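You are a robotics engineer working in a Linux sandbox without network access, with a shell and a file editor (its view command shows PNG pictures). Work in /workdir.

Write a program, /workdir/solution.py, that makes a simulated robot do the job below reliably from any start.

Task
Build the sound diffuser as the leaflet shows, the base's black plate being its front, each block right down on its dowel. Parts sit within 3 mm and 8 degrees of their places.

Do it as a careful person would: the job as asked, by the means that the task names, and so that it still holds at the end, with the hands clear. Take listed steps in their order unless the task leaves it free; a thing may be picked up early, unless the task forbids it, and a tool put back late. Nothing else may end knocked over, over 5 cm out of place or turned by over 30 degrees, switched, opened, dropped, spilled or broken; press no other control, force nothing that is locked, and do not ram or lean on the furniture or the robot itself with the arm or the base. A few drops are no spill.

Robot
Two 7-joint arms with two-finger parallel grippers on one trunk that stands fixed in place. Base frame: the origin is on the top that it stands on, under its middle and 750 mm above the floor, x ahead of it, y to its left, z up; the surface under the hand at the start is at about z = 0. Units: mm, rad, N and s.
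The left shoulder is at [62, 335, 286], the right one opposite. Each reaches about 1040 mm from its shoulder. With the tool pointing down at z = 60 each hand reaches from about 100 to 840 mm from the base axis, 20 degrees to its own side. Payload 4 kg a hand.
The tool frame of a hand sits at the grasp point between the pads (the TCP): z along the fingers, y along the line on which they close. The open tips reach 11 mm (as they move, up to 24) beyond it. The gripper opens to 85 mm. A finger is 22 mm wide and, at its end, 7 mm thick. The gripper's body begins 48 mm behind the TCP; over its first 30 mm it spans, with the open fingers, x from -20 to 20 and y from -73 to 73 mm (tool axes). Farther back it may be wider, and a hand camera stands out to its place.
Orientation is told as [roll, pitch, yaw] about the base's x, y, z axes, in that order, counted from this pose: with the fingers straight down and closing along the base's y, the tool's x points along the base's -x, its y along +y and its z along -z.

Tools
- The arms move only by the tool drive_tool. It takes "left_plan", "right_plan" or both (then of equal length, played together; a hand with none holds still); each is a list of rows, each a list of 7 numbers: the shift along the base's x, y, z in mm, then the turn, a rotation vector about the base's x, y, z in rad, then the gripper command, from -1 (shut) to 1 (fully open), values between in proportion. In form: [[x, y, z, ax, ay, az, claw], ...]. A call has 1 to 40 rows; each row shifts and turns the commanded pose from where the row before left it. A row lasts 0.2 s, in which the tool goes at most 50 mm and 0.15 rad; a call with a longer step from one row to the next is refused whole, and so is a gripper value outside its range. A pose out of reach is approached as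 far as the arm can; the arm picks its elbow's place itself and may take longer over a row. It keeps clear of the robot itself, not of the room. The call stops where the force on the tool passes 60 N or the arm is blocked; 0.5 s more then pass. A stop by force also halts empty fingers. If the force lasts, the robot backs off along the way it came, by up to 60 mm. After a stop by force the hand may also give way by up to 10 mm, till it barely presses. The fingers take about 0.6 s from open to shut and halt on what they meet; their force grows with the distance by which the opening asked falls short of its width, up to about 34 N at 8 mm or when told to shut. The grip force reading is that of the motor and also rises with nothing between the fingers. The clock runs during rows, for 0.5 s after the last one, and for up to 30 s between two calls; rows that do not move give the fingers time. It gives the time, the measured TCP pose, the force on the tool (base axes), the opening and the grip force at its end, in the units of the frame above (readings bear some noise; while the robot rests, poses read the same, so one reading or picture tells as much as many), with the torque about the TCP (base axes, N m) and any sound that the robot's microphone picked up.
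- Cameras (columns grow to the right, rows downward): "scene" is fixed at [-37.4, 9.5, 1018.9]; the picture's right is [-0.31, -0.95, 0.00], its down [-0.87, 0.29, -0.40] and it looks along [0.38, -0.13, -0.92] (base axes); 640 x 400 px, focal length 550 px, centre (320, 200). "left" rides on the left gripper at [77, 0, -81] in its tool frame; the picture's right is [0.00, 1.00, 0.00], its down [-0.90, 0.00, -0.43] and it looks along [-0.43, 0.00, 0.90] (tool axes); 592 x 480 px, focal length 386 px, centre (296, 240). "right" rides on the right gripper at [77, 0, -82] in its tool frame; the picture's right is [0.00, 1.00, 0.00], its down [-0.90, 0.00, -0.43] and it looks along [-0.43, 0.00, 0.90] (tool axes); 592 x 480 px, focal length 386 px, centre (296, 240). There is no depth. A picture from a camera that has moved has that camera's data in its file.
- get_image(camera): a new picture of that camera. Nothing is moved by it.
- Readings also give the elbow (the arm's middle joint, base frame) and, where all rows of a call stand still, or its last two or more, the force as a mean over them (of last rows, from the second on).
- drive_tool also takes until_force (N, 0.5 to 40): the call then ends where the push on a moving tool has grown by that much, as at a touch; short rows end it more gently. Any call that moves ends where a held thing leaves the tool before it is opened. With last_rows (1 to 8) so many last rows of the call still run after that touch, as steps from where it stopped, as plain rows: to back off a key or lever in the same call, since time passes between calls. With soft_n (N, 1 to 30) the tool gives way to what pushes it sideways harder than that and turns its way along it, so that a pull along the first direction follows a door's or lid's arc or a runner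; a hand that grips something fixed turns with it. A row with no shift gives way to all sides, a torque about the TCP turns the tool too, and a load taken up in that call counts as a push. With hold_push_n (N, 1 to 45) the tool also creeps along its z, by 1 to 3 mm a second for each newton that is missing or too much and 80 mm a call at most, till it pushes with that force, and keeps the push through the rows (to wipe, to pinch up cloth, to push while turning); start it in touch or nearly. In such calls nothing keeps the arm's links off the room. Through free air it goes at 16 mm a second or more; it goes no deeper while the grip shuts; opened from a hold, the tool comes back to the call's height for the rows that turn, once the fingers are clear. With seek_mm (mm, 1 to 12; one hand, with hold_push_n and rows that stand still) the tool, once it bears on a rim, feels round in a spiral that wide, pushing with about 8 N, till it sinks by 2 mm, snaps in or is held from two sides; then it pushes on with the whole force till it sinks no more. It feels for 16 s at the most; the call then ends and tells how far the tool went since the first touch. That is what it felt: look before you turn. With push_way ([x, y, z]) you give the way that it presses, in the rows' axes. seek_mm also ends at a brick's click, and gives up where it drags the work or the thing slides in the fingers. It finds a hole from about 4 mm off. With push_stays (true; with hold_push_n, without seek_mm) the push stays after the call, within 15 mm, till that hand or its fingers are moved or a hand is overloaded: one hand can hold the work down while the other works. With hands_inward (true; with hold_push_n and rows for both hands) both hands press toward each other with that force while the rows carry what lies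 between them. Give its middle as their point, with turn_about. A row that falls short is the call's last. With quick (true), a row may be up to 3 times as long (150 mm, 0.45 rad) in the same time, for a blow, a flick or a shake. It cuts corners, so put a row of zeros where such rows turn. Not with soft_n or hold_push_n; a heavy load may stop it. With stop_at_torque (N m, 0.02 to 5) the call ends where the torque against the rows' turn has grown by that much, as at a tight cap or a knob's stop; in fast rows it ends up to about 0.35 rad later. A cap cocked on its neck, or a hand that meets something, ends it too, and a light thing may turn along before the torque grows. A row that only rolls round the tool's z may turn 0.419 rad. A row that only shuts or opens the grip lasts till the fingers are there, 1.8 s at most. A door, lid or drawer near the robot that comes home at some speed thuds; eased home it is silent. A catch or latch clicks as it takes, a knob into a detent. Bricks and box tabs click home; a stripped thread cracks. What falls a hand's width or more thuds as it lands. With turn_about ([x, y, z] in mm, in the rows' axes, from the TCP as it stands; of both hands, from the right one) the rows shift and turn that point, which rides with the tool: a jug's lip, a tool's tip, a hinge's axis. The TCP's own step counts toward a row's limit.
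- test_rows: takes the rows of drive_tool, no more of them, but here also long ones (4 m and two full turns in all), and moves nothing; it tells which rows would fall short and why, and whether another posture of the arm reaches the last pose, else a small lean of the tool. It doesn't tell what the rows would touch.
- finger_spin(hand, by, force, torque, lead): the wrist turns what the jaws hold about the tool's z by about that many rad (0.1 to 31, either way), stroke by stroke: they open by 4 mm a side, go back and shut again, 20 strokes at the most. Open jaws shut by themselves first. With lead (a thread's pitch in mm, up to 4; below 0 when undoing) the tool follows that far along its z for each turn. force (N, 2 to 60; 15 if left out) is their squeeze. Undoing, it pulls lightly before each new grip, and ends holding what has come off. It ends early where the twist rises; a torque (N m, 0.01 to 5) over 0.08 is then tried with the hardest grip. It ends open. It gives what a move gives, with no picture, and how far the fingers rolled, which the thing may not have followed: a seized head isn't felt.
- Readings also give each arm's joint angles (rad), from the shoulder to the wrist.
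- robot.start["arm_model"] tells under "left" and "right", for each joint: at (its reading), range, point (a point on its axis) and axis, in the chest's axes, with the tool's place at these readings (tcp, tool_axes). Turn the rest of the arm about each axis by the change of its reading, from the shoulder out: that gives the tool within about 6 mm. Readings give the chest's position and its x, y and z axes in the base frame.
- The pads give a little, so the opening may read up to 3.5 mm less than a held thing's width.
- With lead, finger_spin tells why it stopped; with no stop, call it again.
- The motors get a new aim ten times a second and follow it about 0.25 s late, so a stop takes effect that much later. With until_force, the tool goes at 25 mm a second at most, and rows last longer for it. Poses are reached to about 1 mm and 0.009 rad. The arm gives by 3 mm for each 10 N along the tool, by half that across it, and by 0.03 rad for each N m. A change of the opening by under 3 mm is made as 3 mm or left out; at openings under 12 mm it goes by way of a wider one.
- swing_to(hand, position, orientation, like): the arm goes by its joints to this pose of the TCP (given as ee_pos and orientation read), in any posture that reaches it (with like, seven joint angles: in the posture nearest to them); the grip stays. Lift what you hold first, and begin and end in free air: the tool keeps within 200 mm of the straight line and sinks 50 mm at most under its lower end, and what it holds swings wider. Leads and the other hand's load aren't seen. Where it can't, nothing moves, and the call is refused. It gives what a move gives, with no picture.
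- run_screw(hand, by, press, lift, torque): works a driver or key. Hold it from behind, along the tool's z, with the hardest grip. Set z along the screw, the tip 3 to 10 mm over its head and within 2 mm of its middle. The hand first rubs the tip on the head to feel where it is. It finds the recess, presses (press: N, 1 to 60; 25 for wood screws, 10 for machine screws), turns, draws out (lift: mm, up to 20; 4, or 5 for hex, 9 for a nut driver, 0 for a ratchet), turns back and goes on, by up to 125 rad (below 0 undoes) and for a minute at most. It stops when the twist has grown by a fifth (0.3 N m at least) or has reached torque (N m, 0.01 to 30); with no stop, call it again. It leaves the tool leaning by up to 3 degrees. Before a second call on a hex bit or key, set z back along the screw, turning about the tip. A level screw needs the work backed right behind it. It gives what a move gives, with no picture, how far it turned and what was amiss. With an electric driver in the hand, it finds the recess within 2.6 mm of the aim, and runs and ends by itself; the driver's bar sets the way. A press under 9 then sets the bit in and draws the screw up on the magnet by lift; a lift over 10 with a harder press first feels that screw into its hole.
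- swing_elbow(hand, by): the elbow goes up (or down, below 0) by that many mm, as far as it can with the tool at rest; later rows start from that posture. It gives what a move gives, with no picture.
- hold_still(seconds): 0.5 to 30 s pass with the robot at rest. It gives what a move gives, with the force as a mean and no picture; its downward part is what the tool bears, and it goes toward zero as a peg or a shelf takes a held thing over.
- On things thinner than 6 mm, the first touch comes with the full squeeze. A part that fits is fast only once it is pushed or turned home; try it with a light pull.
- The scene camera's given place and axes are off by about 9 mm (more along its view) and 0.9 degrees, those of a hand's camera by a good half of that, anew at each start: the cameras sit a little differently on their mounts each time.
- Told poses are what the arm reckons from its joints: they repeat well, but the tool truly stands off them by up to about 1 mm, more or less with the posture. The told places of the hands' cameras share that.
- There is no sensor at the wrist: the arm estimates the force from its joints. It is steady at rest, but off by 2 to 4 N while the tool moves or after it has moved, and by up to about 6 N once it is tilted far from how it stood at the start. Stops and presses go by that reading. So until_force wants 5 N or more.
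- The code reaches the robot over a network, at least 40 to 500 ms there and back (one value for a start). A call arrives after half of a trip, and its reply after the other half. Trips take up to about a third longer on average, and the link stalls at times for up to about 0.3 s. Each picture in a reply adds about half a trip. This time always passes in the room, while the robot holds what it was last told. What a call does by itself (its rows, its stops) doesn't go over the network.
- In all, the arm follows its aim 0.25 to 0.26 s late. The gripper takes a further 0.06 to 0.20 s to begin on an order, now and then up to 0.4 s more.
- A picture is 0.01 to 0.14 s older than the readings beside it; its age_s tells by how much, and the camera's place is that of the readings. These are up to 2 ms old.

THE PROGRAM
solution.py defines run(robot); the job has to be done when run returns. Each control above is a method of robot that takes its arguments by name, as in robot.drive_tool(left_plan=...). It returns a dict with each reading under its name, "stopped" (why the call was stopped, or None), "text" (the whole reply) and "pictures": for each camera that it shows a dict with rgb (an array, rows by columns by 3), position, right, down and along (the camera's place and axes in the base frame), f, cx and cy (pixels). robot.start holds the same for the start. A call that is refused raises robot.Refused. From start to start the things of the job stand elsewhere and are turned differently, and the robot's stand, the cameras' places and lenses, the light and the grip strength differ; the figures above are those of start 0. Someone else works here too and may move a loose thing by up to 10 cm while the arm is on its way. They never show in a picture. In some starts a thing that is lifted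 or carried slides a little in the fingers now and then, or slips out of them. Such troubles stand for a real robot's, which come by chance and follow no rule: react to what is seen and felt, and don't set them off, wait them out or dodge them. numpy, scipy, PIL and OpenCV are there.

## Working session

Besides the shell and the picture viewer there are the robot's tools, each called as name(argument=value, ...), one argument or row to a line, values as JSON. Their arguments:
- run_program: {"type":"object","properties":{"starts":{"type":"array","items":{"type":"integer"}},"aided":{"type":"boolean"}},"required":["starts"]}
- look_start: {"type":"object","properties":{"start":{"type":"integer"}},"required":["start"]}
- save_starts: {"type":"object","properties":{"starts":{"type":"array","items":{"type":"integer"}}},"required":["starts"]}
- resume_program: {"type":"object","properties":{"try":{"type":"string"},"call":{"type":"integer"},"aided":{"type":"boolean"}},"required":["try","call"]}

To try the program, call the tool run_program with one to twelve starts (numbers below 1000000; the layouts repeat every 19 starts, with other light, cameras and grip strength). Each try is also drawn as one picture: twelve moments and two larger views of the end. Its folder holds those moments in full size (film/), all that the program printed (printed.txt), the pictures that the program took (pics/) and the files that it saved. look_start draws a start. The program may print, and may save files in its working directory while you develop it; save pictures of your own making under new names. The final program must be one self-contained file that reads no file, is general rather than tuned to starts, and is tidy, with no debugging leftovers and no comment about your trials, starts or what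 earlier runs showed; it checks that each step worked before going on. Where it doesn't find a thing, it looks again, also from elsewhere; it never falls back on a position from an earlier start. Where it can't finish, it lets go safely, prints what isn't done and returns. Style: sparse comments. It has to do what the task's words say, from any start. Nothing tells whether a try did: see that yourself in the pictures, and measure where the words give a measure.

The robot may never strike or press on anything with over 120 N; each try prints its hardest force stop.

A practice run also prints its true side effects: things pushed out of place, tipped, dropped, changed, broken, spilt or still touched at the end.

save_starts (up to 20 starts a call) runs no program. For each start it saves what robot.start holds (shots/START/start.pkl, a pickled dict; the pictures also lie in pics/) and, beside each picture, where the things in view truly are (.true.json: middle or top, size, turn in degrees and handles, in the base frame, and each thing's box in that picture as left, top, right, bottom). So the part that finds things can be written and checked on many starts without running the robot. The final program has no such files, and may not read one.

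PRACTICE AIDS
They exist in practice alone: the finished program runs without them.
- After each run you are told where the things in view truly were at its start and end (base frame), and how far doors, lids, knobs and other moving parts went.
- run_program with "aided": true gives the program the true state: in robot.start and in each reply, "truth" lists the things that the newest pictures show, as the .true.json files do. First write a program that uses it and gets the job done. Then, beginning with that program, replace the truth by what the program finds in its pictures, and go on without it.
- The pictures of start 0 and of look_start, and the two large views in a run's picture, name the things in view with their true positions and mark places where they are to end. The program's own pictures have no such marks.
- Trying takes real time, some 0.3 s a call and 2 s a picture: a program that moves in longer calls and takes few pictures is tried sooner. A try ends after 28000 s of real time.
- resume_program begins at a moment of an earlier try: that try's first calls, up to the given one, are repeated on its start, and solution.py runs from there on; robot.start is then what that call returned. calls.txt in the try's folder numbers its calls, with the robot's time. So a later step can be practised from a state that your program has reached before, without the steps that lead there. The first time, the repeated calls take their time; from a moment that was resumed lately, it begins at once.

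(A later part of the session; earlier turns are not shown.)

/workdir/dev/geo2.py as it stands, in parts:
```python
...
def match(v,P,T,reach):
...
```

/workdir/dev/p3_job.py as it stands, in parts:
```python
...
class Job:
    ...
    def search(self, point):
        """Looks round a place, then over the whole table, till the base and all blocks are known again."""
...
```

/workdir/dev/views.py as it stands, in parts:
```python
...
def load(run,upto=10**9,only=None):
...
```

```bash
cd /workdir; sed -n 1,330p dev/p3_job.py
```

```text
# ---------------------------------------------------------------- the job

SMALL_TILTS, LARGE_TILTS = (0, 7, -7, 14, -14, 21, -21), (35, -35, 45, -45, 55, -55)
CUBE_TURNS = Rotation.create_group("O").as_matrix()
Move = collections.namedtuple("Move", "cost arm block grasp opening target")


def tipped(block):
    """0 for a block with its hole down, 1 for one on its side, 2 for one on its head."""
    return round(np.arccos(np.clip(block.R[2, 2], -1, 1)) / (np.pi / 2))


def misfit(block, target):
    """How far a block is from a seat, as a share of what is let pass."""
    return max(norm(block.p - target.p) / 3.0, abs(wrap(block.yaw - target.yaw, np.pi / 2)) / (5 * DEG))


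class Job:
    def __init__(self, robot):
        link = Link(robot)
        self.left, self.right = self.arms = Arm(link, "left"), Arm(link, "right")
        self.active = self.left
        self.base, self.plan, self.leaflet = None, None, None
        self.loose, self.placed = [], {}
        self.bare, self.origin = np.zeros(TABLE.shape[:2], bool), None

    def seats(self, base=None):
        return [seat(base or self.base, cell, colour) for cell, colour in self.placed.items()]

    def things(self, but=None):
        return [thing for thing in [self.base, self.leaflet, *self.seats(), *self.loose] if thing not in (but, None)]

    def obstacles(self, but=None):
        dowels = [Body(seat(self.base, cell, "white").p * [1, 1, 0], self.base.R, [3, 3, DOWEL_Z])
                  for cell in CELLS if cell not in self.placed]
        return self.things(but) + dowels

    def open_cells(self, colour):
        return [cell for cell in CELLS if cell not in self.placed and self.plan[cell] == colour]

    def missing(self, colour):
        have = [*self.placed.values(), *(block.colour for block in self.loose)]
        return list(self.plan.values()).count(colour) - have.count(colour)

    # ---- getting about

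    def travel(self, arm, goal):
        """Goes to the goal over the top of whatever stands between."""
        poses = arm.path([goal], 20.0)
        things = self.things(self.leaflet)
        z = headroom(poses, hand_skin(READY if arm.held else OPEN)[::2], things, 15) + 15
        z = max(z, headroom(poses, arm.held.world(skin(arm.held.half, 10)), things, 18) + 12 if arm.held else CRUISE)
        goals = [goal]
        if goal[0][2] < z - 0.5:
            goals.insert(0, at_height(goal, z))
        if arm.aim[0][2] < z - 0.5:
            goals.insert(0, at_height(arm.aim, z))
        arm.go(*goals)

    def park(self, arm):
        if not arm.parked:
            self.travel(arm, pose_at(PARKING * [1, arm.side, 1], np.pi))
            arm.unwind()
            arm.parked = True

    def use(self, arm):
        self.park(self.right if arm is self.left else self.left)
        self.active = arm

    def look_from(self, arm, pose):
        self.use(arm)
        arm.opening = SHUT if arm.held else OPEN
        self.travel(arm, pose)
        return arm.look()

    def views_of(self, point, directions, leans=(0.3,)):
        """Pictures of a place, with the camera standing off it in each of these directions that an arm reaches."""
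        views = []
        for direction in directions:
            arms = sorted(self.arms, key=lambda a: a is not self.active)
            for lean, swerve, arm in itertools.product(leans, (0, 0.5, -0.5), arms):
                camera = point + 250 * (np.sin(lean) * about_z(direction + swerve)[:, 0] + np.cos(lean) * UP)
                R = pose_at(camera, direction + swerve + np.pi, 0.45 - lean)[1]
                pose = camera - R @ [77, 0, -82], R
                pose = at_height(pose, max(pose[0][2], 140))
                if arm.reaches(pose, 60) and clearance(pose, OPEN, self.things()) > 25:
                    self.use(arm)
                    if arm.can_go(at_height(pose, max(pose[0][2], CRUISE)), pose):
                        with contextlib.suppress(Trouble):
                            views.append(self.look_from(arm, pose))
                        break
        return views

    # ---- finding things

    def survey(self, arm, x=290):
        """Pictures of the arm's side of the table."""
        places = (-110, 60, 240) if arm is self.left else (-370, -200)
        return [self.look_from(arm, pose_at([x, y, 300], np.pi - arm.side * np.pi / 2, 20 * DEG)) for y in places]

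    def survey_all(self, x=290):
        return [view for arm in sorted(self.arms, key=lambda a: a is not self.active) for view in self.survey(arm, x)]

    def calibrate(self, arm):
        """Finds the base from several sides, which also tells how the camera sits on the hand."""
        for x in (290, 340, 250, 290):
            arm.lens.mount[:] = 0
            views = self.survey(arm, x)
            sights = [sight for sight in map(find_base, views) if sight]
            if not sights:
                continue
            middle = sights[0][0].p[:2]
            for quarter, z in (1, 260), (1, 150), (2, 150), (2, 260), (0, 175):
                pose = pose_at([*middle, z], quarter * arm.side * np.pi / 2)
                if arm.can_go(pose):
                    sights += filter(None, [find_base(self.look_from(arm, pose))])
            base = start = self.flat(sights[-1][0])
            for tolerance in (50, 15, 5, 2):
                base = solve([s[1] for s in sights], base, start, spread_of(20, 0.3, 0.03, 10), np.eye(3), tolerance, arm.lens)
            misses = [np.median(np.abs(marks.misses(base))) for _, marks in sights]
            note("calibrated", arm.name, arm.lens.mount, misses, base)
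            if len(sights) >= 3 and max(misses) < 2.0:
                self.base = self.flat(base)
                return views
        raise Trouble("the base was not found")

    @staticmethod
    def flat(base):
        return base.at([*base.p[:2], BASE_HALF[2]], about_z(base.yaw))

    def read_plan(self):
        """Reads the leaflet from two places, which also tells where it stands."""
        readings = []
        for z, y in itertools.product((320, 280), (-150, -50, -100, -180, 0)):
            view = self.look_from(self.left, pose_at([400, y, z], 0.0))
            plan, quad = read_leaflet(view) or (None, None)
            for earlier_plan, earlier_view, earlier_quad in readings:
                if plan == earlier_plan:
                    self.plan, self.leaflet = plan, leaflet_body([earlier_view, view], [earlier_quad, quad])
                    note("leaflet", self.leaflet.world([0, -120, 100]), self.leaflet.R[:, 2], self.leaflet.R[:, 1])
                    return
            if plan:
                readings.append((plan, view, quad))
        raise Trouble("the leaflet could not be read")

    def track_base(self, views, held=()):
        """Refits the base, or finds it anew where it has been moved; tells whether it is seen."""
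        def refit(base, reach=3.0):
            return joint_fit(views, base, spread_of(2, 0.4, 0.05, 1), [*self.seats(base), *self.loose, *held], reach)

        base, support = refit(self.base)
        note("track base", base, support)
        if support < 0.75:
            found = [self.flat(sight[0]) for sight in (find_base(view, held) for view in views) if sight]
            fits = [refit(base) for base in found if pinned(views, base, [*self.seats(base), *held])]
            base, support = max([refit(self.base, 5.0), *fits], key=lambda fit: fit[1])
            note("base found", base, support)
        if support >= 0.75:
            self.base = self.flat(base)
        return support >= 0.75

    def drop_moved(self, views, blocks, least):
        """Strikes off those blocks that the pictures do not show where they were; tells whether there are any."""
        count = len(self.loose)
        for block in blocks:
            others = self.things(block)
            showing = [view for view in views if view.sees(block.world(skin(block.half, 10)), others).mean() > 0.6]
            merit = borne_out(showing, block, spread_of(2, 1, 1, 3), others)[1] if showing else 1.0
            if merit < 0.8:
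                note("weak", block, merit, least)
            if merit < least:
                note("gone", block, merit)
                self.loose.remove(block)
        return len(self.loose) < count

    def take_stock(self, views):
        """Brings the known blocks up to date with these pictures; tells whether all are accounted for."""
        self.drop_moved(views, list(self.loose), 0.6)
        for upright, colour in itertools.product((True, False), reversed(HEIGHTS)):
            for block in find_blocks(views, colour, self.things(), upright) if self.missing(colour) else ():
                self.enter(block, views, upright)
                if not self.missing(colour):
                    break
        for view in views:
            self.bare |= (norm(sample(view.tone, view.project(TABLE))[..., :2]) < 0.13) & view.sees(TABLE, self.things())
        return not any(map(self.missing, HEIGHTS))

    def enter(self, block, views, sure):
        """Lists a block that has been found, after a closer look unless it plainly stands on end."""
        side = hole_side(views, block, self.things()) if sure and block.lean < 0.1 else 0
        if not side:
            along = np.arctan2(block.R[1, 2], block.R[0, 2]) + np.array([0, 2, 1, 3]) * np.pi / 2
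            close = self.views_of(block.p, along, (0.95, 0.7) if block.lean > 0.7 else [0.25]) or views
            block, merit = settled(close, block, spread_of(3, 3, 4, 4), self.things())
            note("closer", block, merit, len(close))
            if merit < 0.7:
                return
            side = hole_side(close + views, block, self.things())
        if side > 0 or side == 0 and block.R[2, 2] < 0:
            block.R = block.R * [1, -1, -1]
        note("enter", block, side, tipped(block))
        for cell in self.open_cells(block.colour):
            if not tipped(block) and misfit(block, seat(self.base, cell, block.colour)) < 1:
                self.placed[cell] = block.colour
                return
        self.loose.append(block)

    def search(self, point):
        """Looks round a place, then over the whole table, till the base and all blocks are known again."""
        views = self.views_of(np.array([*point[:2], 30.0]), np.array([1, 0, -1, 2]) * np.pi / 2)
        views += self.views_of(self.base.p, [np.pi], [0.1])
        if self.track_base(views) and self.take_stock(views):
            return
        for x in (290, 360, 240):
            wide = self.survey_all(x)
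            if self.track_base(wide) and self.take_stock(wide + views):
                return
        raise Trouble("not all blocks were found")

    def free_spots(self, block, tip, away=None):
        """Bare places on the table with room for the block, the roomiest first."""
        free = self.bare.copy()
        for thing in [*self.things(block), MAST]:
            free &= thing.distance(TABLE + 20 * UP) > 12
        room = cv2.distanceTransform(np.pad(free, 1).astype(np.uint8), cv2.DIST_L2, 5)[1:-1, 1:-1] * GRID_STEP
        fits = room > norm(block.half[1:] if tip == 1 else block.half[:2]) + 4
        merit = np.minimum(room, 75) - norm(TABLE - block.p) / 12 - np.maximum(220 - TABLE[..., 0], 0) / 3
        if away:
            fits &= away.distance(TABLE + 20 * UP) > 100
        spots = []
        while fits.any() and len(spots) < 6:
            spots.append(TABLE[fits][merit[fits].argmax()])
            fits &= norm(TABLE - spots[-1]) > 50
        note("spots", tip, spots)
        return spots

    # ---- choosing a move

    def seat_targets(self, cell):
        target = seat(self.base, cell, self.plan[cell])
        return [target.at(target.p, target.R @ about_z(k * np.pi / 2)) for k in range(4)]

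    @staticmethod
    def table_targets(block, spots, tip):
        turns = [about_z(yaw) @ R for R in CUBE_TURNS for yaw in (0, np.pi / 4) if tipped(block.at(block.p, R)) == tip]
        return [block.at(spot + UP * (np.abs(R[2]) @ block.half), R) for spot in spots for R in turns]

    def opening_for(self, block, grasp, others, tight):
        """The opening with which the fingers get round the block without touching anything, or None."""
        around = self.bare[norm(TABLE - block.p * [1, 1, 0]) < 36]
        floor = 1.0 if around.size > 200 and around.all() else TRAY_RIM_Z - 1
        for opening, need in [(READY, 4.0), (NARROW, 1.5)][:1 + tight]:
            if min(clearance(grasp, opening, others, floor), clearance(grasp, NARROW, [block]) + 2) > need:
                return opening
        return None

    def can_place(self, arm, held, target, others):
        place = tool_for(held, target)
        return (abs(place[1][2, 1]) < 0.1 and slant(place) < 58 * DEG and arm.reaches(place)
                and arm.reaches(raised(place, 100)) and clearance(place, NARROW, others, 3.0) > 1.5)

    def moves(self, blocks, targets, tilts, tight, ignoring=None):
        """Ways to take one of the blocks to one of the targets, the best ones first."""
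        drafts = []
        for block in blocks:
            for cost, grasp in grasps(block, tilts, tight):
                held = held_as(block, grasp)
                for arm in self.arms:
                    if not (arm.reaches(grasp) and arm.reaches(raised(grasp, 100))):
                        continue
                    for target in targets:
                        place = tool_for(held, target)
                        if abs(place[1][2, 1]) < 0.1 and slant(place) < 58 * DEG:
                            twists = arm.twist(grasp), arm.twist(place)
                            effort = abs(twists[0]) / 2 + abs(twists[1]) + abs(twists[0] - twists[1]) / 2
                            effort += 2 * (arm is not self.active) + norm(block.p - target.p) / 200 + 8 * slant(place)
                            drafts.append(Move(cost + effort, arm, block, grasp, None, target))
        openings = {}
        for move in sorted(drafts, key=lambda move: move.cost):
            others = [o for o in self.obstacles(move.block) if o is not ignoring]
            if id(move.grasp) not in openings:
                openings[id(move.grasp)] = self.opening_for(move.block, move.grasp, others, tight)
            opening = openings[id(move.grasp)]
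            if opening and self.can_place(move.arm, held_as(move.block, move.grasp), move.target, others):
                yield move._replace(opening=opening)

    def choose(self, blocks, targets, tilts, wanted=None):
        """The best move that the robot says it can make, or None."""
        for tight in (False, True):
            moves = list(itertools.islice(filter(wanted, self.moves(blocks, targets, tilts, tight)), 14))
            for move in sorted(moves, key=lambda move: move.arm is not moves[0].arm):
                self.use(move.arm)
                place = tool_for(held_as(move.block, move.grasp), move.target)
                z = max(move.grasp[0][2], place[0][2]) + 90
                if move.arm.can_go(at_height(move.grasp, z), move.grasp, at_height(move.grasp, z), at_height(place, z), place):
                    note("move", move.arm.name, move.block, "to", move.target.p, "cost", move.cost, heading(move.grasp[1]) / DEG,
                         heading(place[1]) / DEG, slant(move.grasp) / DEG, slant(place) / DEG, move.opening, tight)
                    return move
                note("no go", move.arm.link.readings["text"])
        return None

    # ---- handling a block

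    def confirm(self, view, block):
        """Refits a block that is about to be taken."""
        others = self.things(block)
        if view.sees(block.world(skin(block.half, 10)), others, 3).mean() < 0.4:
            note("hidden")
            return
        seen, merit = borne_out([view], block, spread_of(3, 1, 0.3 if block.lean < 3 * DEG else 2, 4), others, 4)
        note("confirm", seen, seen.p - block.p, merit)
        if merit < 0.65 or norm(seen.p - block.p) > 7:
            self.loose.remove(block)
            raise Trouble("a block was not where it had been")
        block.p, block.R = seen.p, seen.R

    def pick(self, move):
        arm, block = move.arm, move.block
        held, way = held_as(block, move.grasp), downward(move.grasp[1][:, 1])
        arm.aim, arm.opening = arm.pose, move.opening
        near = [other for other in self.loose if norm(other.p - block.p) < 130]
        run_in = move.grasp[0] - 30 * way, move.grasp[1]
        z = max(headroom([run_in], hand_skin(move.opening), self.things(self.leaflet), 12) + 15, run_in[0][2] + 20)
        self.travel(arm, at_height(run_in, max(z, max(other.top for other in near) + 32)))
        view = arm.look()
        self.confirm(view, block)
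        if tipped(block) != 1 and hole_side([view], block, self.things(block)) > 0:
            block.R = block.R * [1, -1, -1]
```

```bash
cd /workdir; sed -n 331,600p dev/p3_job.py; cat dev/p4_dev.py dev/drop.py
```

```text
            raise Trouble("a block stood the other way up")
        if self.drop_moved([view], [other for other in near if other is not block], 0.4):
            raise Trouble("a block was not where it had been")
        p, R = tool_for(held, block)
        arm.go(at_height((p - 30 * way, R), arm.aim[0][2]))
        if (way[2] > -0.99 and arm.touch(p - 30 * way)) or arm.touch(p):
            self.loose.remove(block)
            raise Trouble("the fingers met something")
        self.confirm(arm.look(), block)
        arm.grip(SHUT)
        note("gripped", arm.width)
        self.loose.remove(block)
        if abs(arm.width - SIDE) > 3.5:
            raise Trouble("the grip missed")
        arm.held, self.origin = held_as(block, arm.pose), block
        arm.held.p[1] = 0

    def sight(self, arm):
        """A picture, and the held block as it shows there."""
        view = arm.look()
        block, support = find_held(view, carried(arm.held, view.tool), self.things())
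        held = held_as(block, view.tool)
        note("sight", held.p - arm.held.p, turn_of(held.R @ arm.held.R.T) / DEG, support, block)
        if support < 0.72:
            raise Trouble("the held block could not be made out")
        arm.held = held
        return view, block

    def fetch_base(self, arm):
        """Finds the base again with a block in the hand."""
        middle = self.base.p[:2]
        for shift in ([0, 0], [0, 70], [0, -70], [70, 0], [-50, 0]):
            pose = pose_at([*middle + shift, 290], heading(arm.aim[1]), 15 * DEG)
            if arm.reaches(pose) and self.track_base([self.look_from(arm, pose)], [carried(arm.held, pose)]):
                return
        raise Trouble("the base was not found")

    def hover_height(self, arm, place, margin):
        """The TCP height at which hand and block clear all that stands within the margin."""
        block = arm.held.world(skin(arm.held.half, 10))
        return max(headroom([place], block, [self.base, *self.seats()], margin),
                   headroom([place], np.vstack([block, hand_skin(READY)]), self.things(self.leaflet), 18)) + 12

    def line_up(self, arm, cell, target):
        """Holds the block over its dowel by sight; gives the aim's height at which it will be home."""
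        shift = np.inf
        for _ in range(8):
            targets = sorted(self.seat_targets(cell), key=lambda t: norm(turn_of(t.R @ target.R.T)))
            target = next((t for t in targets if self.can_place(arm, arm.held, t, self.obstacles())), None)
            if not target:
                raise Trouble("the block sits badly in the fingers")
            place = tool_for(arm.held, target)
            low, high = (self.hover_height(arm, place, margin) for margin in (18, 200))
            if norm(place[0][:2] - arm.aim[0][:2]) > 6 or arm.aim[0][2] < low - 9:
                arm.go(at_height(arm.aim, max(arm.aim[0][2], high)))
                self.travel(arm, at_height(place, high))
            view, block = self.sight(arm)
            if not self.track_base([view], [block]):
                self.fetch_base(arm)
                continue
            target = min(self.seat_targets(cell), key=lambda t: norm(turn_of(t.R @ target.R.T)))
            place = tool_for(held_as(block, arm.aim), target)
            shift, swing = norm(target.p[:2] - block.p[:2]), norm(turn_of(target.R @ block.R.T))
            note("shift", shift, swing / DEG)
            low, z = self.hover_height(arm, place, 18), arm.aim[0][2]
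            if shift < 6 and swing < 4 * DEG and z > low - 9:
                arm.go(at_height(place, np.clip(z - 3, low - 6, low)))
                if shift < 0.9 and swing < 1.2 * DEG and z < low + 10:
                    return place[0][2]
            else:
                self.travel(arm, at_height(place, max(z, low)))
        if shift > 2.5:
            raise Trouble("the block could not be lined up")
        return place[0][2]

    def lower(self, arm, cell, home):
        """Lowers the block onto its dowel, feeling for it if need be; tells whether it went right down."""
        for feel in (True, True, False):
            touched = arm.touch(at_height(arm.aim, home - 8)[0])
            note("lowered", cell, touched, arm.aim[0][2] - home, arm.reading("ft_force"))
            if touched and abs(arm.aim[0][2] - home) < 2.5:
                return True
            view, block = self.sight(arm)
            self.track_base([view], [block])
            off = block.p - seat(self.base, cell, block.colour).p
            note("off", off)
            if not feel or norm(off[:2]) > 3.5 or off[2] < 3:
                return norm(off[:2]) <= 3.5 and off[2] < 3
            home = arm.aim[0][2] - off[2]
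            note("felt")
            arm.feel_in()

    def insert(self, arm, cell, target):
        if not any(self.lower(arm, cell, self.line_up(arm, cell, target)) for _ in range(3)):
            raise Trouble("a block did not go down")
        self.let_go(arm, NARROW)
        self.placed[cell] = self.plan[cell]
        if not self.check_seats([arm.look()], [cell], 0.7):
            raise Trouble("a block was not seen on its dowel")

    def check_seats(self, views, cells, least):
        """Strikes off those cells whose blocks are not seen right down in their places; tells whether all are."""
        self.track_base(views)
        seats = dict(zip(self.placed, self.seats()))
        for cell in cells:
            target = seats[cell]
            others = [other for other in [self.base, *seats.values(), *self.loose] if other is not target]
            top = target.world(skin(target.half, 10) * [1, 1, 0] + target.half * UP)
            showing = [view for view in views if view.sees(top, others).mean() > 0.6]
            seen, merit = borne_out(showing or views, target, spread_of(1.5, 0.4, 0.5, 2), others)
            note("seated" if len(cells) == 1 else "final", cell, seen.p - target.p, wrap(seen.yaw - target.yaw) / DEG, merit, len(showing))
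            if merit < least or misfit(seen, target) > 1:
                del self.placed[cell]
        return all(cell in self.placed for cell in cells)

    def let_go(self, arm, opening):
        arm.grip(opening)
        arm.go(raised(arm.aim, 55))

    def set_down(self, arm, target):
        place = tool_for(arm.held, target)
        self.travel(arm, raised(place, 40))
        self.sight(arm)
        place = tool_for(arm.held, target)
        arm.go(raised(place, 15))
        arm.touch(raised(place, -6)[0])
        note("set down", arm.aim[0] - place[0])
        if arm.aim[0][2] > place[0][2] + 8:
            raise Trouble("something was in the way of a block")
        self.let_go(arm, NARROW + 4)

    def put_aside(self, arm):
        """Frees a hand that still holds a block."""
        arm.go(at_height(arm.aim, max(arm.aim[0][2], self.hover_height(arm, arm.aim, 200))))
        block = carried(arm.held, arm.aim)
        spots = [self.free_spots(block, tip) for tip in range(3)]
        targets = [target for tip in range(3) for target in self.table_targets(block, spots[tip], tip)]
        targets.sort(key=lambda t: slant(tool_for(arm.held, t)) * 3 + abs(arm.twist(tool_for(arm.held, t))))
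        if self.origin.bottom < 10 and self.origin.lean < 3 * DEG:
            targets.append(self.origin)
        target = next((t for t in targets if self.can_place(arm, arm.held, t, self.obstacles())), None)
        if target:
            with contextlib.suppress(Trouble):
                self.set_down(arm, target)
        if arm.held:
            self.lower_and_open(arm, [*self.free_spots(block, 1, target), self.origin.p][0])

    def lower_and_open(self, arm, spot):
        """Lowers whatever the hand holds at this spot till it touches, and lets go."""
        self.travel(arm, (np.array([*spot[:2], max(arm.aim[0][2], CRUISE)]), arm.aim[1]))
        arm.touch(at_height(arm.aim, tip_reach(SIDE))[0])
        self.let_go(arm, READY)

    # ---- the whole job

    def shift(self, block, tip, away=None):
        """Moves a block to a bare place where that is of use; tells whether it could."""
        if tip:
            onward = self.table_targets(block, self.free_spots(block, tip - 1)[:3], tip - 1), LARGE_TILTS
        else:
            onward = [target for cell in self.open_cells(block.colour) for target in self.seat_targets(cell)], SMALL_TILTS

        @functools.lru_cache(None)
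        def useful(target):
            return away or tip < tipped(block) or any(self.moves([target], *onward, tight=False, ignoring=block))

        targets = self.table_targets(block, self.free_spots(block, tip, away), tip)
        move = self.choose([block], targets, SMALL_TILTS + LARGE_TILTS, lambda move: useful(move.target))
        if move:
            self.pick(move)
            self.set_down(move.arm, move.target)
            self.loose.append(move.target)
        return bool(move)

    def rearrange(self, blocks):
        """Brings one of the blocks a step nearer to standing free: stands it up, moves it, or clears its neighbour."""
        for block in blocks:
            tip = tipped(block)
            if tip and self.shift(block, tip - 1) or self.shift(block, tip):
                return
        for block in blocks:
            near = [other for other in self.loose if other is not block and block.distance(other.p * [1, 1, 0]) < 100]
            for other in sorted(near, key=lambda other: block.distance(other.p * [1, 1, 0]) - other.top / 3):
                if self.shift(other, tipped(other), away=block):
                    return
        raise Trouble("no way was found to take a block")

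    def in_the_way(self, block):
        beside = self.base.distance(block.world(skin(block.half, 10)) * [1, 1, 0]).min() < 25
        return block.bottom > 12 or beside and tipped(block) > 0

    def advance(self):
        """Makes the next move; the leaflet's steps go from the shortest blocks to the tallest."""
        colour = min((self.plan[cell] for cell in CELLS if cell not in self.placed), key=HEIGHTS.get)
        blocks = sorted(filter(self.in_the_way, self.loose), key=lambda block: -block.top)
        blocks = blocks or [block for block in self.loose if block.colour == colour]
        ready = [block for block in blocks if block.colour == colour and not tipped(block)]
        for cell in self.open_cells(colour):
            move = self.choose(ready, self.seat_targets(cell), SMALL_TILTS)
            if move:
                self.pick(move)
                return self.insert(move.arm, cell, move.target)
        self.rearrange(blocks)

    def inspect(self):
        """Looks at the finished work from above."""
        views = [view for y in (-45, 45)
                 for view in self.views_of(self.base.world([0, y, 60]), [np.pi, np.pi / 2, -np.pi / 2], [0.1])]
        if not self.check_seats(views, CELLS, 0.55):
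            raise Trouble("a block was not seen on its dowel")

    def recover(self):
        """Frees the hand and looks where things have got to."""
        arm = self.active
        if arm.held:
            self.put_aside(arm)
        elif arm.opening < NARROW:
            arm.grip(NARROW)
        arm.go(at_height(arm.aim, max(arm.aim[0][2], CRUISE)))
        self.search(arm.aim[0])

    def build(self):
        views = self.calibrate(self.left)
        self.read_plan()
        views += self.calibrate(self.right)
        if not self.take_stock(views):
            self.search(self.base.p)
        troubles, upset = collections.Counter(), False
        for _ in range(80):
            try:
                if upset:
                    self.recover()
                upset = False
                if len(self.placed) == len(CELLS):
                    return self.inspect()
                self.advance()
            except Trouble as trouble:
                note("TROUBLE", trouble)
                upset = True
                troubles[len(self.placed)] += 1
                if troubles[len(self.placed)] > 6:
                    raise
        raise Trouble("too many moves were needed")

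    def withdraw(self):
        """Sets down what a hand still holds and takes both hands clear."""
        for arm in sorted(self.arms, key=lambda a: a is not self.active):
            if arm.held:
                with contextlib.suppress(Trouble):
                    self.put_aside(arm)
            with contextlib.suppress(Trouble):
                if arm.held:
                    self.lower_and_open(arm, self.origin.p)
                self.park(arm)


def run(robot):
    job = Job(robot)
    try:
        job.build()
    except Trouble as trouble:
        cells = [(row + 1, column + 1) for row, column in CELLS if (row, column) not in job.placed]
        print(f"Not finished: {trouble}. Not done (row from the back, column from the left): {cells}")
    job.withdraw()


# ---- dev tail
import pickle, traceback
np.set_printoptions(precision=2, suppress=True, linewidth=200)
_LOG, _TXT, _ST = [], [], {"truth": []}


def _fmt(w):
    if isinstance(w, Body):
        s = f"<{w.colour} {np.round(w.p, 1)} yaw {w.yaw / DEG:.1f} lean {w.lean / DEG:.1f}"
        name = "diffuser base" if w.colour == "wood" else f"{w.colour} block"
        T = [t for t in _ST["truth"] if t["name"] == name]
        if T:
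            p = w.world([-0.8, 0, 4]) if w.colour == "wood" else w.p
            t = min(T, key=lambda t: norm(p - t["centre"]))
            s += f" err {np.round(p - t['centre'], 1)} {wrap(w.yaw / DEG - t['yaw'], 90):.1f} t{t['tilt']}"
        return s + ">"
    if isinstance(w, (float, np.floating)):
        return f"{w:.2f}"
    if isinstance(w, list):
        return "[" + " ".join(map(_fmt, w)) + "]"
    return str(w)


def note(*words):
    _TXT.append(f"[{len(_LOG)}] " + " ".join(map(_fmt, words)))


class _Rec:
    def __init__(self, robot):
        self._r, self.start, self.Refused = robot, robot.start, robot.Refused

    def __getattr__(self, name):
        def f(**k):
            r = getattr(self._r, name)(**k)
            _LOG.append((name, k, r))
            if name == "get_image" and r.get("truth"):
                _ST["truth"] = r["truth"]
            if r.get("stopped") and "as much as was asked" not in r["stopped"]:
                note("STOP", name, r["stopped"], [r.get(h + "_ee_pos") for h in ("left", "right") if h + "_plan" in k], r.get("sound", ""))
            return r
        return f


_run = run


def run(robot):
    try:
        _run(_Rec(robot))
    except Exception:
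        note("CRASH", traceback.format_exc())
        print(traceback.format_exc()[-600:])
    finally:
        open("notes.txt", "w").write("\n".join(_TXT) + "\n")
        pickle.dump((robot.start, _LOG), open("log.pkl", "wb"))


# ---- injected drops
class _Drop:
    def __init__(self, robot):
        self._r, self.start, self.Refused = robot, robot.start, robot.Refused
        self.rng = np.random.default_rng(int(abs(np.sum(robot.start["pictures"]["scene"]["rgb"].astype(np.int64))) % 1000003))
        self.at = set(self.rng.choice(np.arange(1, 14), NDROPS, replace=False).tolist())
        self.n, self.armed = 0, False

    def __getattr__(self, name):
        def f(**k):
            if name == "drive_tool":
                key = next(x for x in k if x.endswith("_plan"))
                rows = k[key]
                if len(rows) == 1 and rows[0][6] == -1 and not any(rows[0][:6]):
                    self.n += 1
                    self.armed = self.n in self.at
                elif self.armed and len(rows) > 4:
                    self.armed = False
                    i = int(self.rng.integers(1, len(rows) + 1))
                    getattr(self._r, name)(**{key: rows[:i]})
                    r = self._r.drive_tool(**{key: [[0] * 6 + [0.3]]})
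                    note("INJECT", self.n, i, len(rows), r[key[:-4] + "ee_pos"])
                    return self._r.drive_tool(**{key: [[0] * 6 + [-1]]})
            return getattr(self._r, name)(**k)
        return f


NDROPS, SHIFT = 3, True
_run0 = _run


def _run(robot):
    d = _Drop(robot)
    when, pick = int(d.rng.integers(2, 13)), Job.pick

    def pick2(job, move):
        pick(job, move)
        if d.n == when and SHIFT:
            a = d.rng.uniform(0, 6.28)
            job.base = job.base.at(job.base.p + d.rng.uniform(20, 70) * np.array([np.cos(a), np.sin(a), 0]), about_z(d.rng.uniform(-0.3, 0.3)) @ job.base.R)
            note("INJECT base", job.base)
    Job.pick = pick2
    _run0(d)
```

```bash
cd /workdir; ls runs | tail -15; grep -v -e closer -e candidate -e hole runs/028*103*/notes.txt | sed -n 1,140p | cut -c1-210
```

```text
027_start132
027_start136
027_start142
027_start165
027_start18
028_start101
028_start103
028_start130
028_start133
028_start139
028_start145
028_start154
028_start162
028_start177
028_start188
[13] tucked left [-0.3  0.2 -0.2] [ 0.3   0.26 -0.74  1.72 -0.02  0.93  0.58]
[38] calibrated left [ 1.69 -0.75 -3.68  0.   -0.    0.  ] [0.20 0.26 0.33 0.34 0.21 0.17 0.25] <wood [ 266.1 -113.3   17. ] yaw -11.6 lean 0.0 err [-0.6  0.9  0. ] 0.4 t0>
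[44] leaflet [ 544.41 -194.71   56.36] [-0.83 -0.08  0.56] [-0.09  1.    0.  ]
[53] tucked left [-0.1 -0.9  0.3] [-0.06  0.05  0.46  1.75 -0.02  1.34  0.52]
[86] calibrated right [-0.39 -3.55 -4.08 -0.    0.    0.  ] [0.26 0.26 0.32 0.39 0.41 0.31] <wood [ 267.1 -114.6   17. ] yaw -11.4 lean 0.0 err [ 0.3 -0.4 -0. ] 0.6 t0>
[86] enter <blue [ 380.9 -284.5   55.1] yaw 177.5 lean 0.3 err [-0.1  0.5 -0.9] 0.5 t0> -1 0
[86] enter <blue [348.3 170.   56.2] yaw 90.4 lean 0.2 err [-1.7  1.   0.2] 0.4 t0> -1 0
[86] enter <blue [348.6 241.1  57.4] yaw 179.4 lean 0.1 err [-2.4  0.1  1.4] -0.6 t0> -1 0
[86] enter <red [ 309.4 -284.6   44. ] yaw 89.0 lean 0.1 err [-0.6  0.4 -0. ] 0.0 t0> -1 0
[86] enter <red [277.7 169.7  46.4] yaw -176.8 lean 0.1 err [-1.3 -0.3  2.4] 0.2 t0> -1 0
[86] enter <red [277.6 241.4  45.7] yaw 2.6 lean 0.1 err [-2.4 -0.6  1.7] -0.4 t0> -1 0
[86] enter <yellow [206.7 241.5  34. ] yaw 2.2 lean 0.1 err [-2.3 -0.5  2. ] 0.2 t0> -1 0
[86] enter <yellow [ 311.  -357.4   31.2] yaw -92.2 lean 0.1 err [ 1.  -0.4 -0.8] -0.2 t0> -1 0
[86] enter <yellow [ 239.9 -358.2   31. ] yaw 91.2 lean 0.3 err [ 0.9 -1.2 -1. ] -0.8 t0> -1 0
[86] enter <white [ 237.8 -284.8   19.5] yaw 178.1 lean 0.0 err [-1.2  0.2 -0.5] 0.1 t0> -1 0
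[86] enter <white [207.  169.3  23.1] yaw 91.8 lean 0.0 err [-1.  -0.7  3.1] 0.8 t0> -1 0
[127] enter <white [ 380.6 -357.1   20.1] yaw 91.3 lean 0.9 err [-0.4 -0.1  0.1] 0.3 t0> -1 0
[128] move right <white [ 380.6 -357.1   20.1] yaw 91.3 lean 0.9 err [-0.4 -0.1  0.1] 0.3 t0> to [ 294.49 -181.27   44.  ] cost 2.90 91.33 168.65 0.78 0.54 58.00 False
[138] confirm <white [ 380.8 -357.1   20.8] yaw 92.0 lean 0.9 err [-0.2 -0.1  0.8] 1.0 t0> [ 0.11 -0.02  0.65] 1.00
[141] confirm <white [ 380.5 -356.8   20.4] yaw 91.9 lean 0.8 err [-0.5  0.2  0.4] 0.9 t0> [-0.23  0.31 -0.38] 0.98
[142] gripped 38.10
[149] sight [-0.62 -0.26  0.67] [ 0.18 -0.91 -0.2 ] 1.00 <white [ 294.8 -180.2  157. ] yaw 168.7 lean 1.1 err [-0.2 -0.2 -0. ] -0.3 t1>
[149] track base <wood [ 266.6 -114.6   16.7] yaw -11.4 lean 0.0 err [-0.2 -0.4 -0.3] 0.6 t0> 1.00
[149] shift 1.41 1.13
[151] sight [0.21 0.6  0.25] [ 0.15  0.38 -0.15] 1.00 <white [ 294.4 -181.6   69.7] yaw 168.8 lean 0.5 err [-0.6  0.4 -0.3] -0.2 t1>
[151] track base <wood [ 266.3 -114.8   16.5] yaw -11.3 lean 0.0 err [-0.5 -0.6 -0.5] 0.7 t0> 1.00
[151] shift 0.73 0.56
[153] lowered (0, 3) True -1.07 [5.3 0.1 4.2]
[156] track base <wood [ 266.4 -114.7   16.6] yaw -11.3 lean 0.0 err [-0.4 -0.6 -0.4] 0.7 t0> 1.00
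[156] seated (0, 3) [0.3  0.13 0.01] -0.10 1.00 1
[157] move right <white [207.  169.3  23.1] yaw 91.8 lean 0.0 err [-1.  -0.7  3.1] 0.8 t0> to [278.17 -55.89  44.  ] cost 2.99 -178.22 168.68 0.04 0.01 58.00 False
[161] confirm <white [209.1 169.8  22.5] yaw 91.0 lean 0.2 err [ 1.1 -0.2  2.5] 0.0 t0> [ 2.06  0.48 -0.62] 0.89
[164] hidden
[165] gripped 38.10
[168] sight [-1.14 -0.05  2.63] [ 0.05 -0.5  -0.06] 1.00 <white [278.1 -56.3 154.8] yaw 78.8 lean 0.5 err [ 0.1 -0.3 -0.2] -0.2 t0>
[168] track base <wood [ 267.4 -114.4   16.6] yaw -11.3 lean 0.0 err [ 0.6 -0.3 -0.4] 0.7 t0> 1.00
[168] shift 1.27 0.52
[170] sight [0.08 0.08 0.24] [ 0.04  0.08 -0.1 ] 0.97 <white [278.9 -55.5  69.4] yaw 79.0 lean 0.1 err [-0.1  0.5 -0.6] -0.0 t1>
[170] track base <wood [ 267.4 -114.3   16.3] yaw -11.4 lean 0.0 err [ 0.6 -0.2 -0.7] 0.6 t0> 1.00
[170] shift 0.34 0.37
[172] lowered (1, 0) True -0.57 [ 2.8 -1.4  3.2]
[175] track base <wood [ 267.5 -114.4   16.4] yaw -11.4 lean 0.0 err [ 0.8 -0.2 -0.6] 0.6 t0> 1.00
[175] seated (1, 0) [0.25 0.2  0.06] 0.02 1.00 1
[177] tucked right [-0.02 -0.1  -0.14] [ 0.29  0.26 -0.64  2.04  0.21  0.9  -1.23]
[181] move left <white [ 237.8 -284.8   19.5] yaw 178.1 lean 0.0 err [-1.2  0.2 -0.5] 0.1 t0> to [ 224.39 -126.12   44.  ] cost 4.58 178.12 168.64 0.01 0.05 46.00 True
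[187] confirm <white [ 238.4 -283.9   20.7] yaw 177.9 lean 0.2 err [-0.6  1.1  0.7] -0.1 t0> [0.54 0.94 1.25] 1.00
[190] confirm <white [ 238.5 -283.8   20.3] yaw 177.9 lean 0.2 err [-0.5  1.2  0.3] -0.1 t0> [ 0.11  0.06 -0.41] 1.00
[191] gripped 38.10
[194] sight [ 0.01 -0.11  0.17] [ 0.12 -0.15 -0.1 ] 1.00 <white [ 224.8 -124.4  159. ] yaw 168.7 lean 0.2 err [-1.2  1.6  0. ] -0.3 t0>
[194] track base <wood [ 266.  -113.    16.8] yaw -11.7 lean 0.0 err [-0.7  1.2 -0.2] 0.3 t0> 1.00
[194] shift 1.95 0.44
[196] sight [-0.67 -0.51  0.36] [-0.   -0.17 -0.05] 1.00 <white [ 222.4 -125.3   70.6] yaw 168.3 lean 0.4 err [-1.6  1.7 -0.4] 0.3 t0>
[196] track base <wood [ 266.1 -112.7   16.8] yaw -11.6 lean 0.0 err [-0.7  1.4 -0.2] 0.4 t0> 1.00
[196] shift 1.15 0.39
[198] sight [ 0.25  0.13 -0.24] [-0.01  0.02 -0.01] 1.00 <white [ 222.1 -124.2   67.4] yaw 168.4 lean 0.4 err [-0.9  1.8  0.4] 0.4 t0>
[198] track base <wood [ 266.2 -112.7   17. ] yaw -11.7 lean 0.0 err [-0.6  1.4 -0. ] 0.3 t0> 1.00
[198] shift 0.90 0.40
[200] sight [ 0.21  0.28 -0.18] [-0.01  0.06 -0.02] 1.00 <white [ 224.1 -124.3   64.6] yaw 168.4 lean 0.4 err [-0.9  1.7 -0.4] 0.4 t1>
[200] track base <wood [ 266.6 -112.9   16.9] yaw -11.6 lean 0.0 err [-0.2  1.2 -0.1] 0.4 t0> 1.00
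[200] shift 0.79 0.36
[202] lowered (2, 2) True 0.66 [ 0.7 -1.1  0.7]
[205] track base <wood [ 266.3 -113.1   16.9] yaw -11.7 lean 0.0 err [-0.5  1.  -0.1] 0.3 t0> 1.00
[205] seated (2, 2) [-0.29 -0.31  0.17] 0.17 1.00 1
[206] move left <yellow [ 239.9 -358.2   31. ] yaw 91.2 lean 0.3 err [ 0.9 -1.2 -1. ] -0.8 t0> to [ 309.49 -101.61   56.  ] cost 3.70 91.21 78.35 7.00 6.74 58.00 False
[209] confirm <yellow [ 238.3 -355.3   31.1] yaw 92.0 lean 0.1 err [-0.7  1.7 -0.9] 0.0 t0> [-1.59  2.88  0.15] 1.00
[212] confirm <yellow [ 238.3 -355.3   31.7] yaw 91.8 lean 0.2 err [-0.7  1.7 -0.3] -0.2 t0> [ 0.01 -0.03  0.55] 1.00
[213] gripped 38.10
[216] sight [ 0.21  0.47 -0.09] [ 0.17 -0.4  -0.02] 1.00 <yellow [ 308.4 -101.6  100.6] yaw 78.4 lean 0.6 err [-0.6  1.4 -0.4] -0.6 t0>
[216] track base <wood [ 266.5 -113.    16.9] yaw -11.6 lean 0.0 err [-0.3  1.1 -0.1] 0.4 t0> 1.00
[216] shift 1.33 0.57
[218] sight [0.19 0.12 0.47] [ 0.02  0.08 -0.02] 1.00 <yellow [ 310.6 -101.6   97.6] yaw 78.4 lean 0.1 err [-0.4  1.4 -0.4] -0.6 t0>
[218] track base <wood [ 266.2 -113.1   16.8] yaw -11.6 lean 0.0 err [-0.6  1.  -0.2] 0.4 t0> 1.00
[218] shift 1.19 0.15
[220] sight [-0.3  -0.06  0.01] [-0.01 -0.15  0.01] 1.00 <yellow [ 309.1 -102.    95. ] yaw 78.4 lean 0.2 err [-0.9  2.  -1. ] -0.6 t0>
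[220] track base <wood [ 266.3 -113.    16.5] yaw -11.6 lean 0.0 err [-0.5  1.1 -0.5] 0.4 t0> 1.00
[220] shift 0.67 0.18
[222] lowered (0, 1) True 0.66 [ 0.  -0.7  1.4]
[225] track base <wood [ 266.4 -113.4   16.8] yaw -11.7 lean 0.0 err [-0.4  0.8 -0.2] 0.3 t0> 1.00
[225] seated (0, 1) [ 0.55  0.47 -0.05] 0.35 0.98 1
[230] move right <yellow [206.7 241.5  34. ] yaw 2.2 lean 0.1 err [-2.3 -0.5  2. ] 0.2 t0> to [ 254.24 -172.16   56.  ] cost 4.31 -177.83 168.33 0.12 0.03 58.00 False
[237] confirm <yellow [209.  241.8  33.2] yaw 2.3 lean 0.2 err [-0.  -0.2  1.2] 0.3 t0> [ 2.3   0.35 -0.8 ] 1.00
[240] confirm <yellow [208.6 241.7  32.3] yaw 2.3 lean 0.2 err [-0.4 -0.3  0.3] 0.3 t0> [-0.38 -0.09 -0.85] 0.96
[241] gripped 38.10
[244] sight [-0.26 -0.19  0.49] [-0.03 -0.1  -0.15] 1.00 <yellow [ 254.3 -172.5  169. ] yaw -11.4 lean 0.1 err [-0.7  0.5  0. ] -0.4 t0>
[244] track base <wood [ 266.6 -114.2   16.7] yaw -11.4 lean 0.0 err [-0.2 -0.  -0.3] 0.6 t0> 1.00
[244] shift 0.69 0.12
[246] sight [-0.09  0.17 -0.4 ] [ 0.06 -0.07 -0.13] 1.00 <yellow [ 255.3 -172.8  100.4] yaw -11.3 lean 0.2 err [-0.7  0.2 -0.6] -0.3 t0>
[246] track base <wood [ 266.5 -114.4   16.7] yaw -11.4 lean 0.0 err [-0.3 -0.2 -0.3] 0.6 t0> 1.00
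[246] shift 0.76 0.17
[248] lowered (1, 3) True -0.03 [ 2.3 -1.   1.5]
[251] track base <wood [ 266.6 -114.2   16.5] yaw -11.4 lean 0.0 err [-0.2 -0.  -0.5] 0.6 t0> 1.00
[251] seated (1, 3) [-0.17 -0.38  0.03] 0.55 1.00 1
[252] move right <yellow [ 311.  -357.4   31.2] yaw -92.2 lean 0.1 err [ 1.  -0.4 -0.8] -0.2 t0> to [239.2  -47.49  56.  ] cost 3.44 -92.16 -101.39 0.00 0.14 58.00 False
[260] confirm <yellow [ 309.9 -357.4   31.5] yaw -91.6 lean 0.4 err [-0.1 -0.4 -0.5] 0.4 t0> [-1.08  0.03  0.22] 1.00
[263] confirm <yellow [ 310.1 -357.5   31.6] yaw -91.6 lean 0.6 err [ 0.1 -0.5 -0.4] 0.4 t0> [ 0.22 -0.11  0.2 ] 1.00
[264] gripped 38.10
[264] elbow before right [ 215. -430.  664.] 10.56 [-0.54  0.46 -0.55  2.44  0.71  0.38  0.9 ]
[265] elbow after [ 215.9 -406.9  668.9] [ 0.42 -1.38  0.47] [-0.42  0.43 -0.4   2.45  0.55  0.34  1.07]
[273] sight [-0.2  -0.05 -0.42] [ 0.22  0.22 -0.02] 1.00 <yellow [238.9 -49.2 170.3] yaw -101.4 lean 0.4 err [-0.1 -0.2 -0.7] 0.6 t1>
[273] track base <wood [ 267.3 -113.9   17. ] yaw -11.4 lean 0.0 err [0.5 0.3 0. ] 0.6 t0> 1.00
[273] shift 2.29 0.37
[275] sight [-0.8   0.1   0.41] [-0.11 -0.07 -0.02] 1.00 <yellow [240.  -47.6 100.2] yaw -101.4 lean 0.4 err [ 0.  -0.6 -0.8] 0.6 t0>
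[275] track base <wood [ 267.6 -114.3   16.7] yaw -11.3 lean 0.0 err [ 0.8 -0.2 -0.3] 0.7 t0> 1.00
[275] shift 0.12 0.36
[277] lowered (2, 0) True 12.11 [1.8 1.3 2. ]
[278] sight [ 0.98 -0.04 -0.79] [-0.09 -0.29 -0.02] 0.89 <yellow [240.6 -47.4  68.4] yaw -101.4 lean 0.3 err [-0.4 -0.4  0.4] 0.6 t1>
[278] track base <wood [ 267.5 -114.1   16.5] yaw -11.4 lean 0.0 err [ 0.7  0.  -0.5] 0.6 t0> 0.98
[278] off [ 0.47 -0.01 12.36]
[278] felt
[281] lowered (2, 0) True 0.06 [3.2 1.6 0.7]
[284] track base <wood [ 267.4 -113.3   16.4] yaw -8.7 lean 0.0 err [ 1.6 11.8 -0.6] 0.3 t0> 0.71
[284] base found <wood [ 265.6 -124.8   16.5] yaw -8.6 lean 0.0 err [-0.2  0.3 -0.5] 0.4 t0> 1.00
[284] seated (2, 0) [-0.14  0.12  0.09] -2.49 0.96 1
[285] move right <red [ 309.4 -284.6   44. ] yaw 89.0 lean 0.1 err [-0.6  0.4 -0. ] 0.0 t0> to [ 302.11 -150.61   68.  ] cost 0.57 179.03 -98.63 0.11 0.08 58.00 False
[290] confirm <red [ 309.2 -285.    43.2] yaw 89.4 lean 0.2 err [-0.8 -0.  -0.8] 0.4 t0> [-0.27 -0.41 -0.81] 1.00
[293] confirm <red [ 308.8 -285.2   43.5] yaw 89.3 lean 0.3 err [-1.2 -0.2 -0.5] 0.3 t0> [-0.35 -0.22  0.32] 0.90
[294] gripped 38.10
[300] sight [ 0.2  -0.05  0.19] [ 0.22  0.24 -0.01] 0.96 <red [ 302.3 -150.2  135.8] yaw 171.7 lean 0.4 err [ 0.3 -0.2 -1.2] -0.3 t0>
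[300] track base <wood [ 265.3 -125.3   16.7] yaw -8.7 lean 0.0 err [-0.5 -0.1 -0.3] 0.3 t0> 1.00
[300] shift 1.00 0.64
[302] sight [0.51 0.15 0.04] [ 0.    0.05 -0.01] 0.96 <red [ 301.9 -151.5  132.5] yaw 171.1 lean 0.1 err [-0.1 -0.5 -0.5] 0.1 t0>
[302] track base <wood [ 265.3 -125.4   16.6] yaw -8.7 lean 0.0 err [-0.5 -0.3 -0.4] 0.3 t0> 1.00
[302] shift 0.27 0.21
[304] lowered (0, 2) True -1.25 [ 2.3 -0.6  3. ]
[307] track base <wood [ 265.2 -125.2   16.7] yaw -8.7 lean 0.0 err [-0.6 -0.1 -0.3] 0.3 t0> 1.00
[307] seated (0, 2) [ 0.05  0.22 -0.28] 0.09 1.00 1
[308] move right <red [277.7 169.7  46.4] yaw -176.8 lean 0.1 err [-1.3 -0.3  2.4] 0.2 t0> to [ 268.2  -105.46   68.  ] cost 1.48 -176.82 171.29 0.11 0.03 58.00 False
[312] confirm <red [278.8 169.5  44. ] yaw -176.9 lean 0.2 err [-0.2 -0.5 -0. ] 0.1 t0> [ 1.09 -0.12 -2.39] 1.00
[315] confirm <red [278.4 169.5  43.4] yaw -176.9 lean 0.3 err [-0.6 -0.5 -0.6] 0.1 t0> [-0.35 -0.02 -0.56] 0.96
[316] gripped 38.10
[319] sight [-0.11 -0.09  0.31] [-0.02  0.28 -0.14] 1.00 <red [ 268.3 -105.3  181.2] yaw 171.7 lean 0.5 err [-0.7  0.7 -0.8] -0.3 t0>
[319] track base <wood [ 265.7 -124.9   17. ] yaw -8.7 lean 0.0 err [-0.1  0.2 -0. ] 0.3 t0> 1.00
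[319] shift 0.47 0.64
[321] sight [0.23 0.12 0.4 ] [-0.03  0.08 -0.13] 1.00 <red [ 268.  -105.3  159.8] yaw 171.4 lean 0.1 err [-1.   0.7 -1.2] -0.6 t0>
[321] track base <wood [ 265.7 -124.8   16.9] yaw -8.7 lean 0.0 err [-0.1  0.3 -0.1] 0.3 t0> 1.00
[321] shift 0.75 0.14
[323] lowered (1, 1) True 53.74 [2.5 0.3 1.8]
[324] sight [ 0.07  0.22 -0.58] [-0.19  0.1  -0.08] 1.00 <red [ 268.7 -105.   122.2] yaw 171.4 lean 0.2 err [-1.3 -0.  -0.8] -0.6 t0>
[324] track base <wood [ 265.7 -125.    16.7] yaw -8.6 lean 0.0 err [-0.1  0.2 -0.3] 0.4 t0> 1.00
[324] off [-0.03  0.14 54.18]
```

```bash
cd /workdir; cat > dev/bias.py <<'E'
import re,sys,glob,pickle,numpy as np
from scipy.spatial.transform import Rotation as Ro
np.set_printoptions(precision=2,suppress=True)
rows=[]
for d in sorted(sum([glob.glob(f'runs/{p}*') for p in sys.argv[1:]],[])):
    try: L=open(d+'/notes.txt').read().split('\n'); st,log=pickle.load(open(d+'/log.pkl','rb'))
    except Exception as e: continue
    mine=[]
    for a,b in zip(L,L[1:]):
        if ' sight ' in a and 'track base' in b and 'err' in a and 'err' in b:
            i=int(re.match(r'\[(\d+)\]',a)[1]); hand=log[i-1][1]['camera']; r=log[i-1][2]
            f=lambda s:np.array(re.search(r'err \[(.*?)\]',s)[1].split(),float)
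            col=re.search(r'<(\w+)',a)[1]; z=float(re.search(r'<\w+ \[(.*?)\]',a)[1].split()[2])
            R=Ro.from_euler('xyz',r[hand+'_orientation']).as_matrix()
            ea,eb=f(a),f(b)
            if abs(eb).max()>4 or abs(ea).max()>4: continue
            yaw=np.arctan2(-R[0,1],R[1,1]); Z=Ro.from_rotvec([0,0,yaw]).as_matrix()
            e=(ea-eb)@Z   # x: away from camera
            mine.append((hand,col,z,*e,ea[2],eb[2]))
    for h in('left','right'):
        m=np.array([x[3:] for x in mine if x[0]==h])
        if len(m): print(d[5:],h,len(m),m.mean(0),m.std(0)[:3])
    rows+=mine
for c in('white','yellow','red','blue'):
    m=np.array([x[3:] for x in rows if x[1]==c]); print(c,len(m),m.mean(0),m.std(0))
E
python dev/bias.py 027 028 026 025
```

```text
Traceback (most recent call last):
  File "/workdir/dev/bias.py", line 14, in <module>
    R=Ro.from_euler('xyz',r[hand+'_orientation']).as_matrix()
                          ~^^^^^^^^^^^^^^^^^^^^^
KeyError: 'right_orientation'
```

```bash
cd /workdir; for d in runs/02[1-8]*; do n=$(grep -c ' lowered ' $d/notes.txt 2>/dev/null); f=$(grep ' lowered ' $d/notes.txt | awk '{ if ($6>2.5) printf "%s%s:%s ", $3,$4,$6 }'); [ -n "$f" ] && echo "${d#runs/} $n $f"; done; cat runs/02[1-8]*/notes.txt | grep -c ' lowered '
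```

```text
021_start13 13 (1,2):13.48 
021_start14 12 (0,0):13.44 
027_start127 13 (2,0):3.74 (0,2):3.58 (2,1):12.25 
028_start103 18 (2,0):12.11 (1,1):53.74 (2,3):55.28 (0,0):11.91 (2,1):78.91 (2,1):75.06 
028_start130 14 (2,0):30.98 (2,0):14.28 
028_start133 18 (2,0):30.67 (2,0):13.75 (2,0):30.83 (2,0):14.01 (2,0):30.57 (2,0):13.37 
028_start154 13 (1,2):13.44 
028_start177 14 (0,3):3.08 (1,1):11.06 (2,1):11.97 
028_start188 14 (2,0):5.52 (2,1):13.06 
297
```

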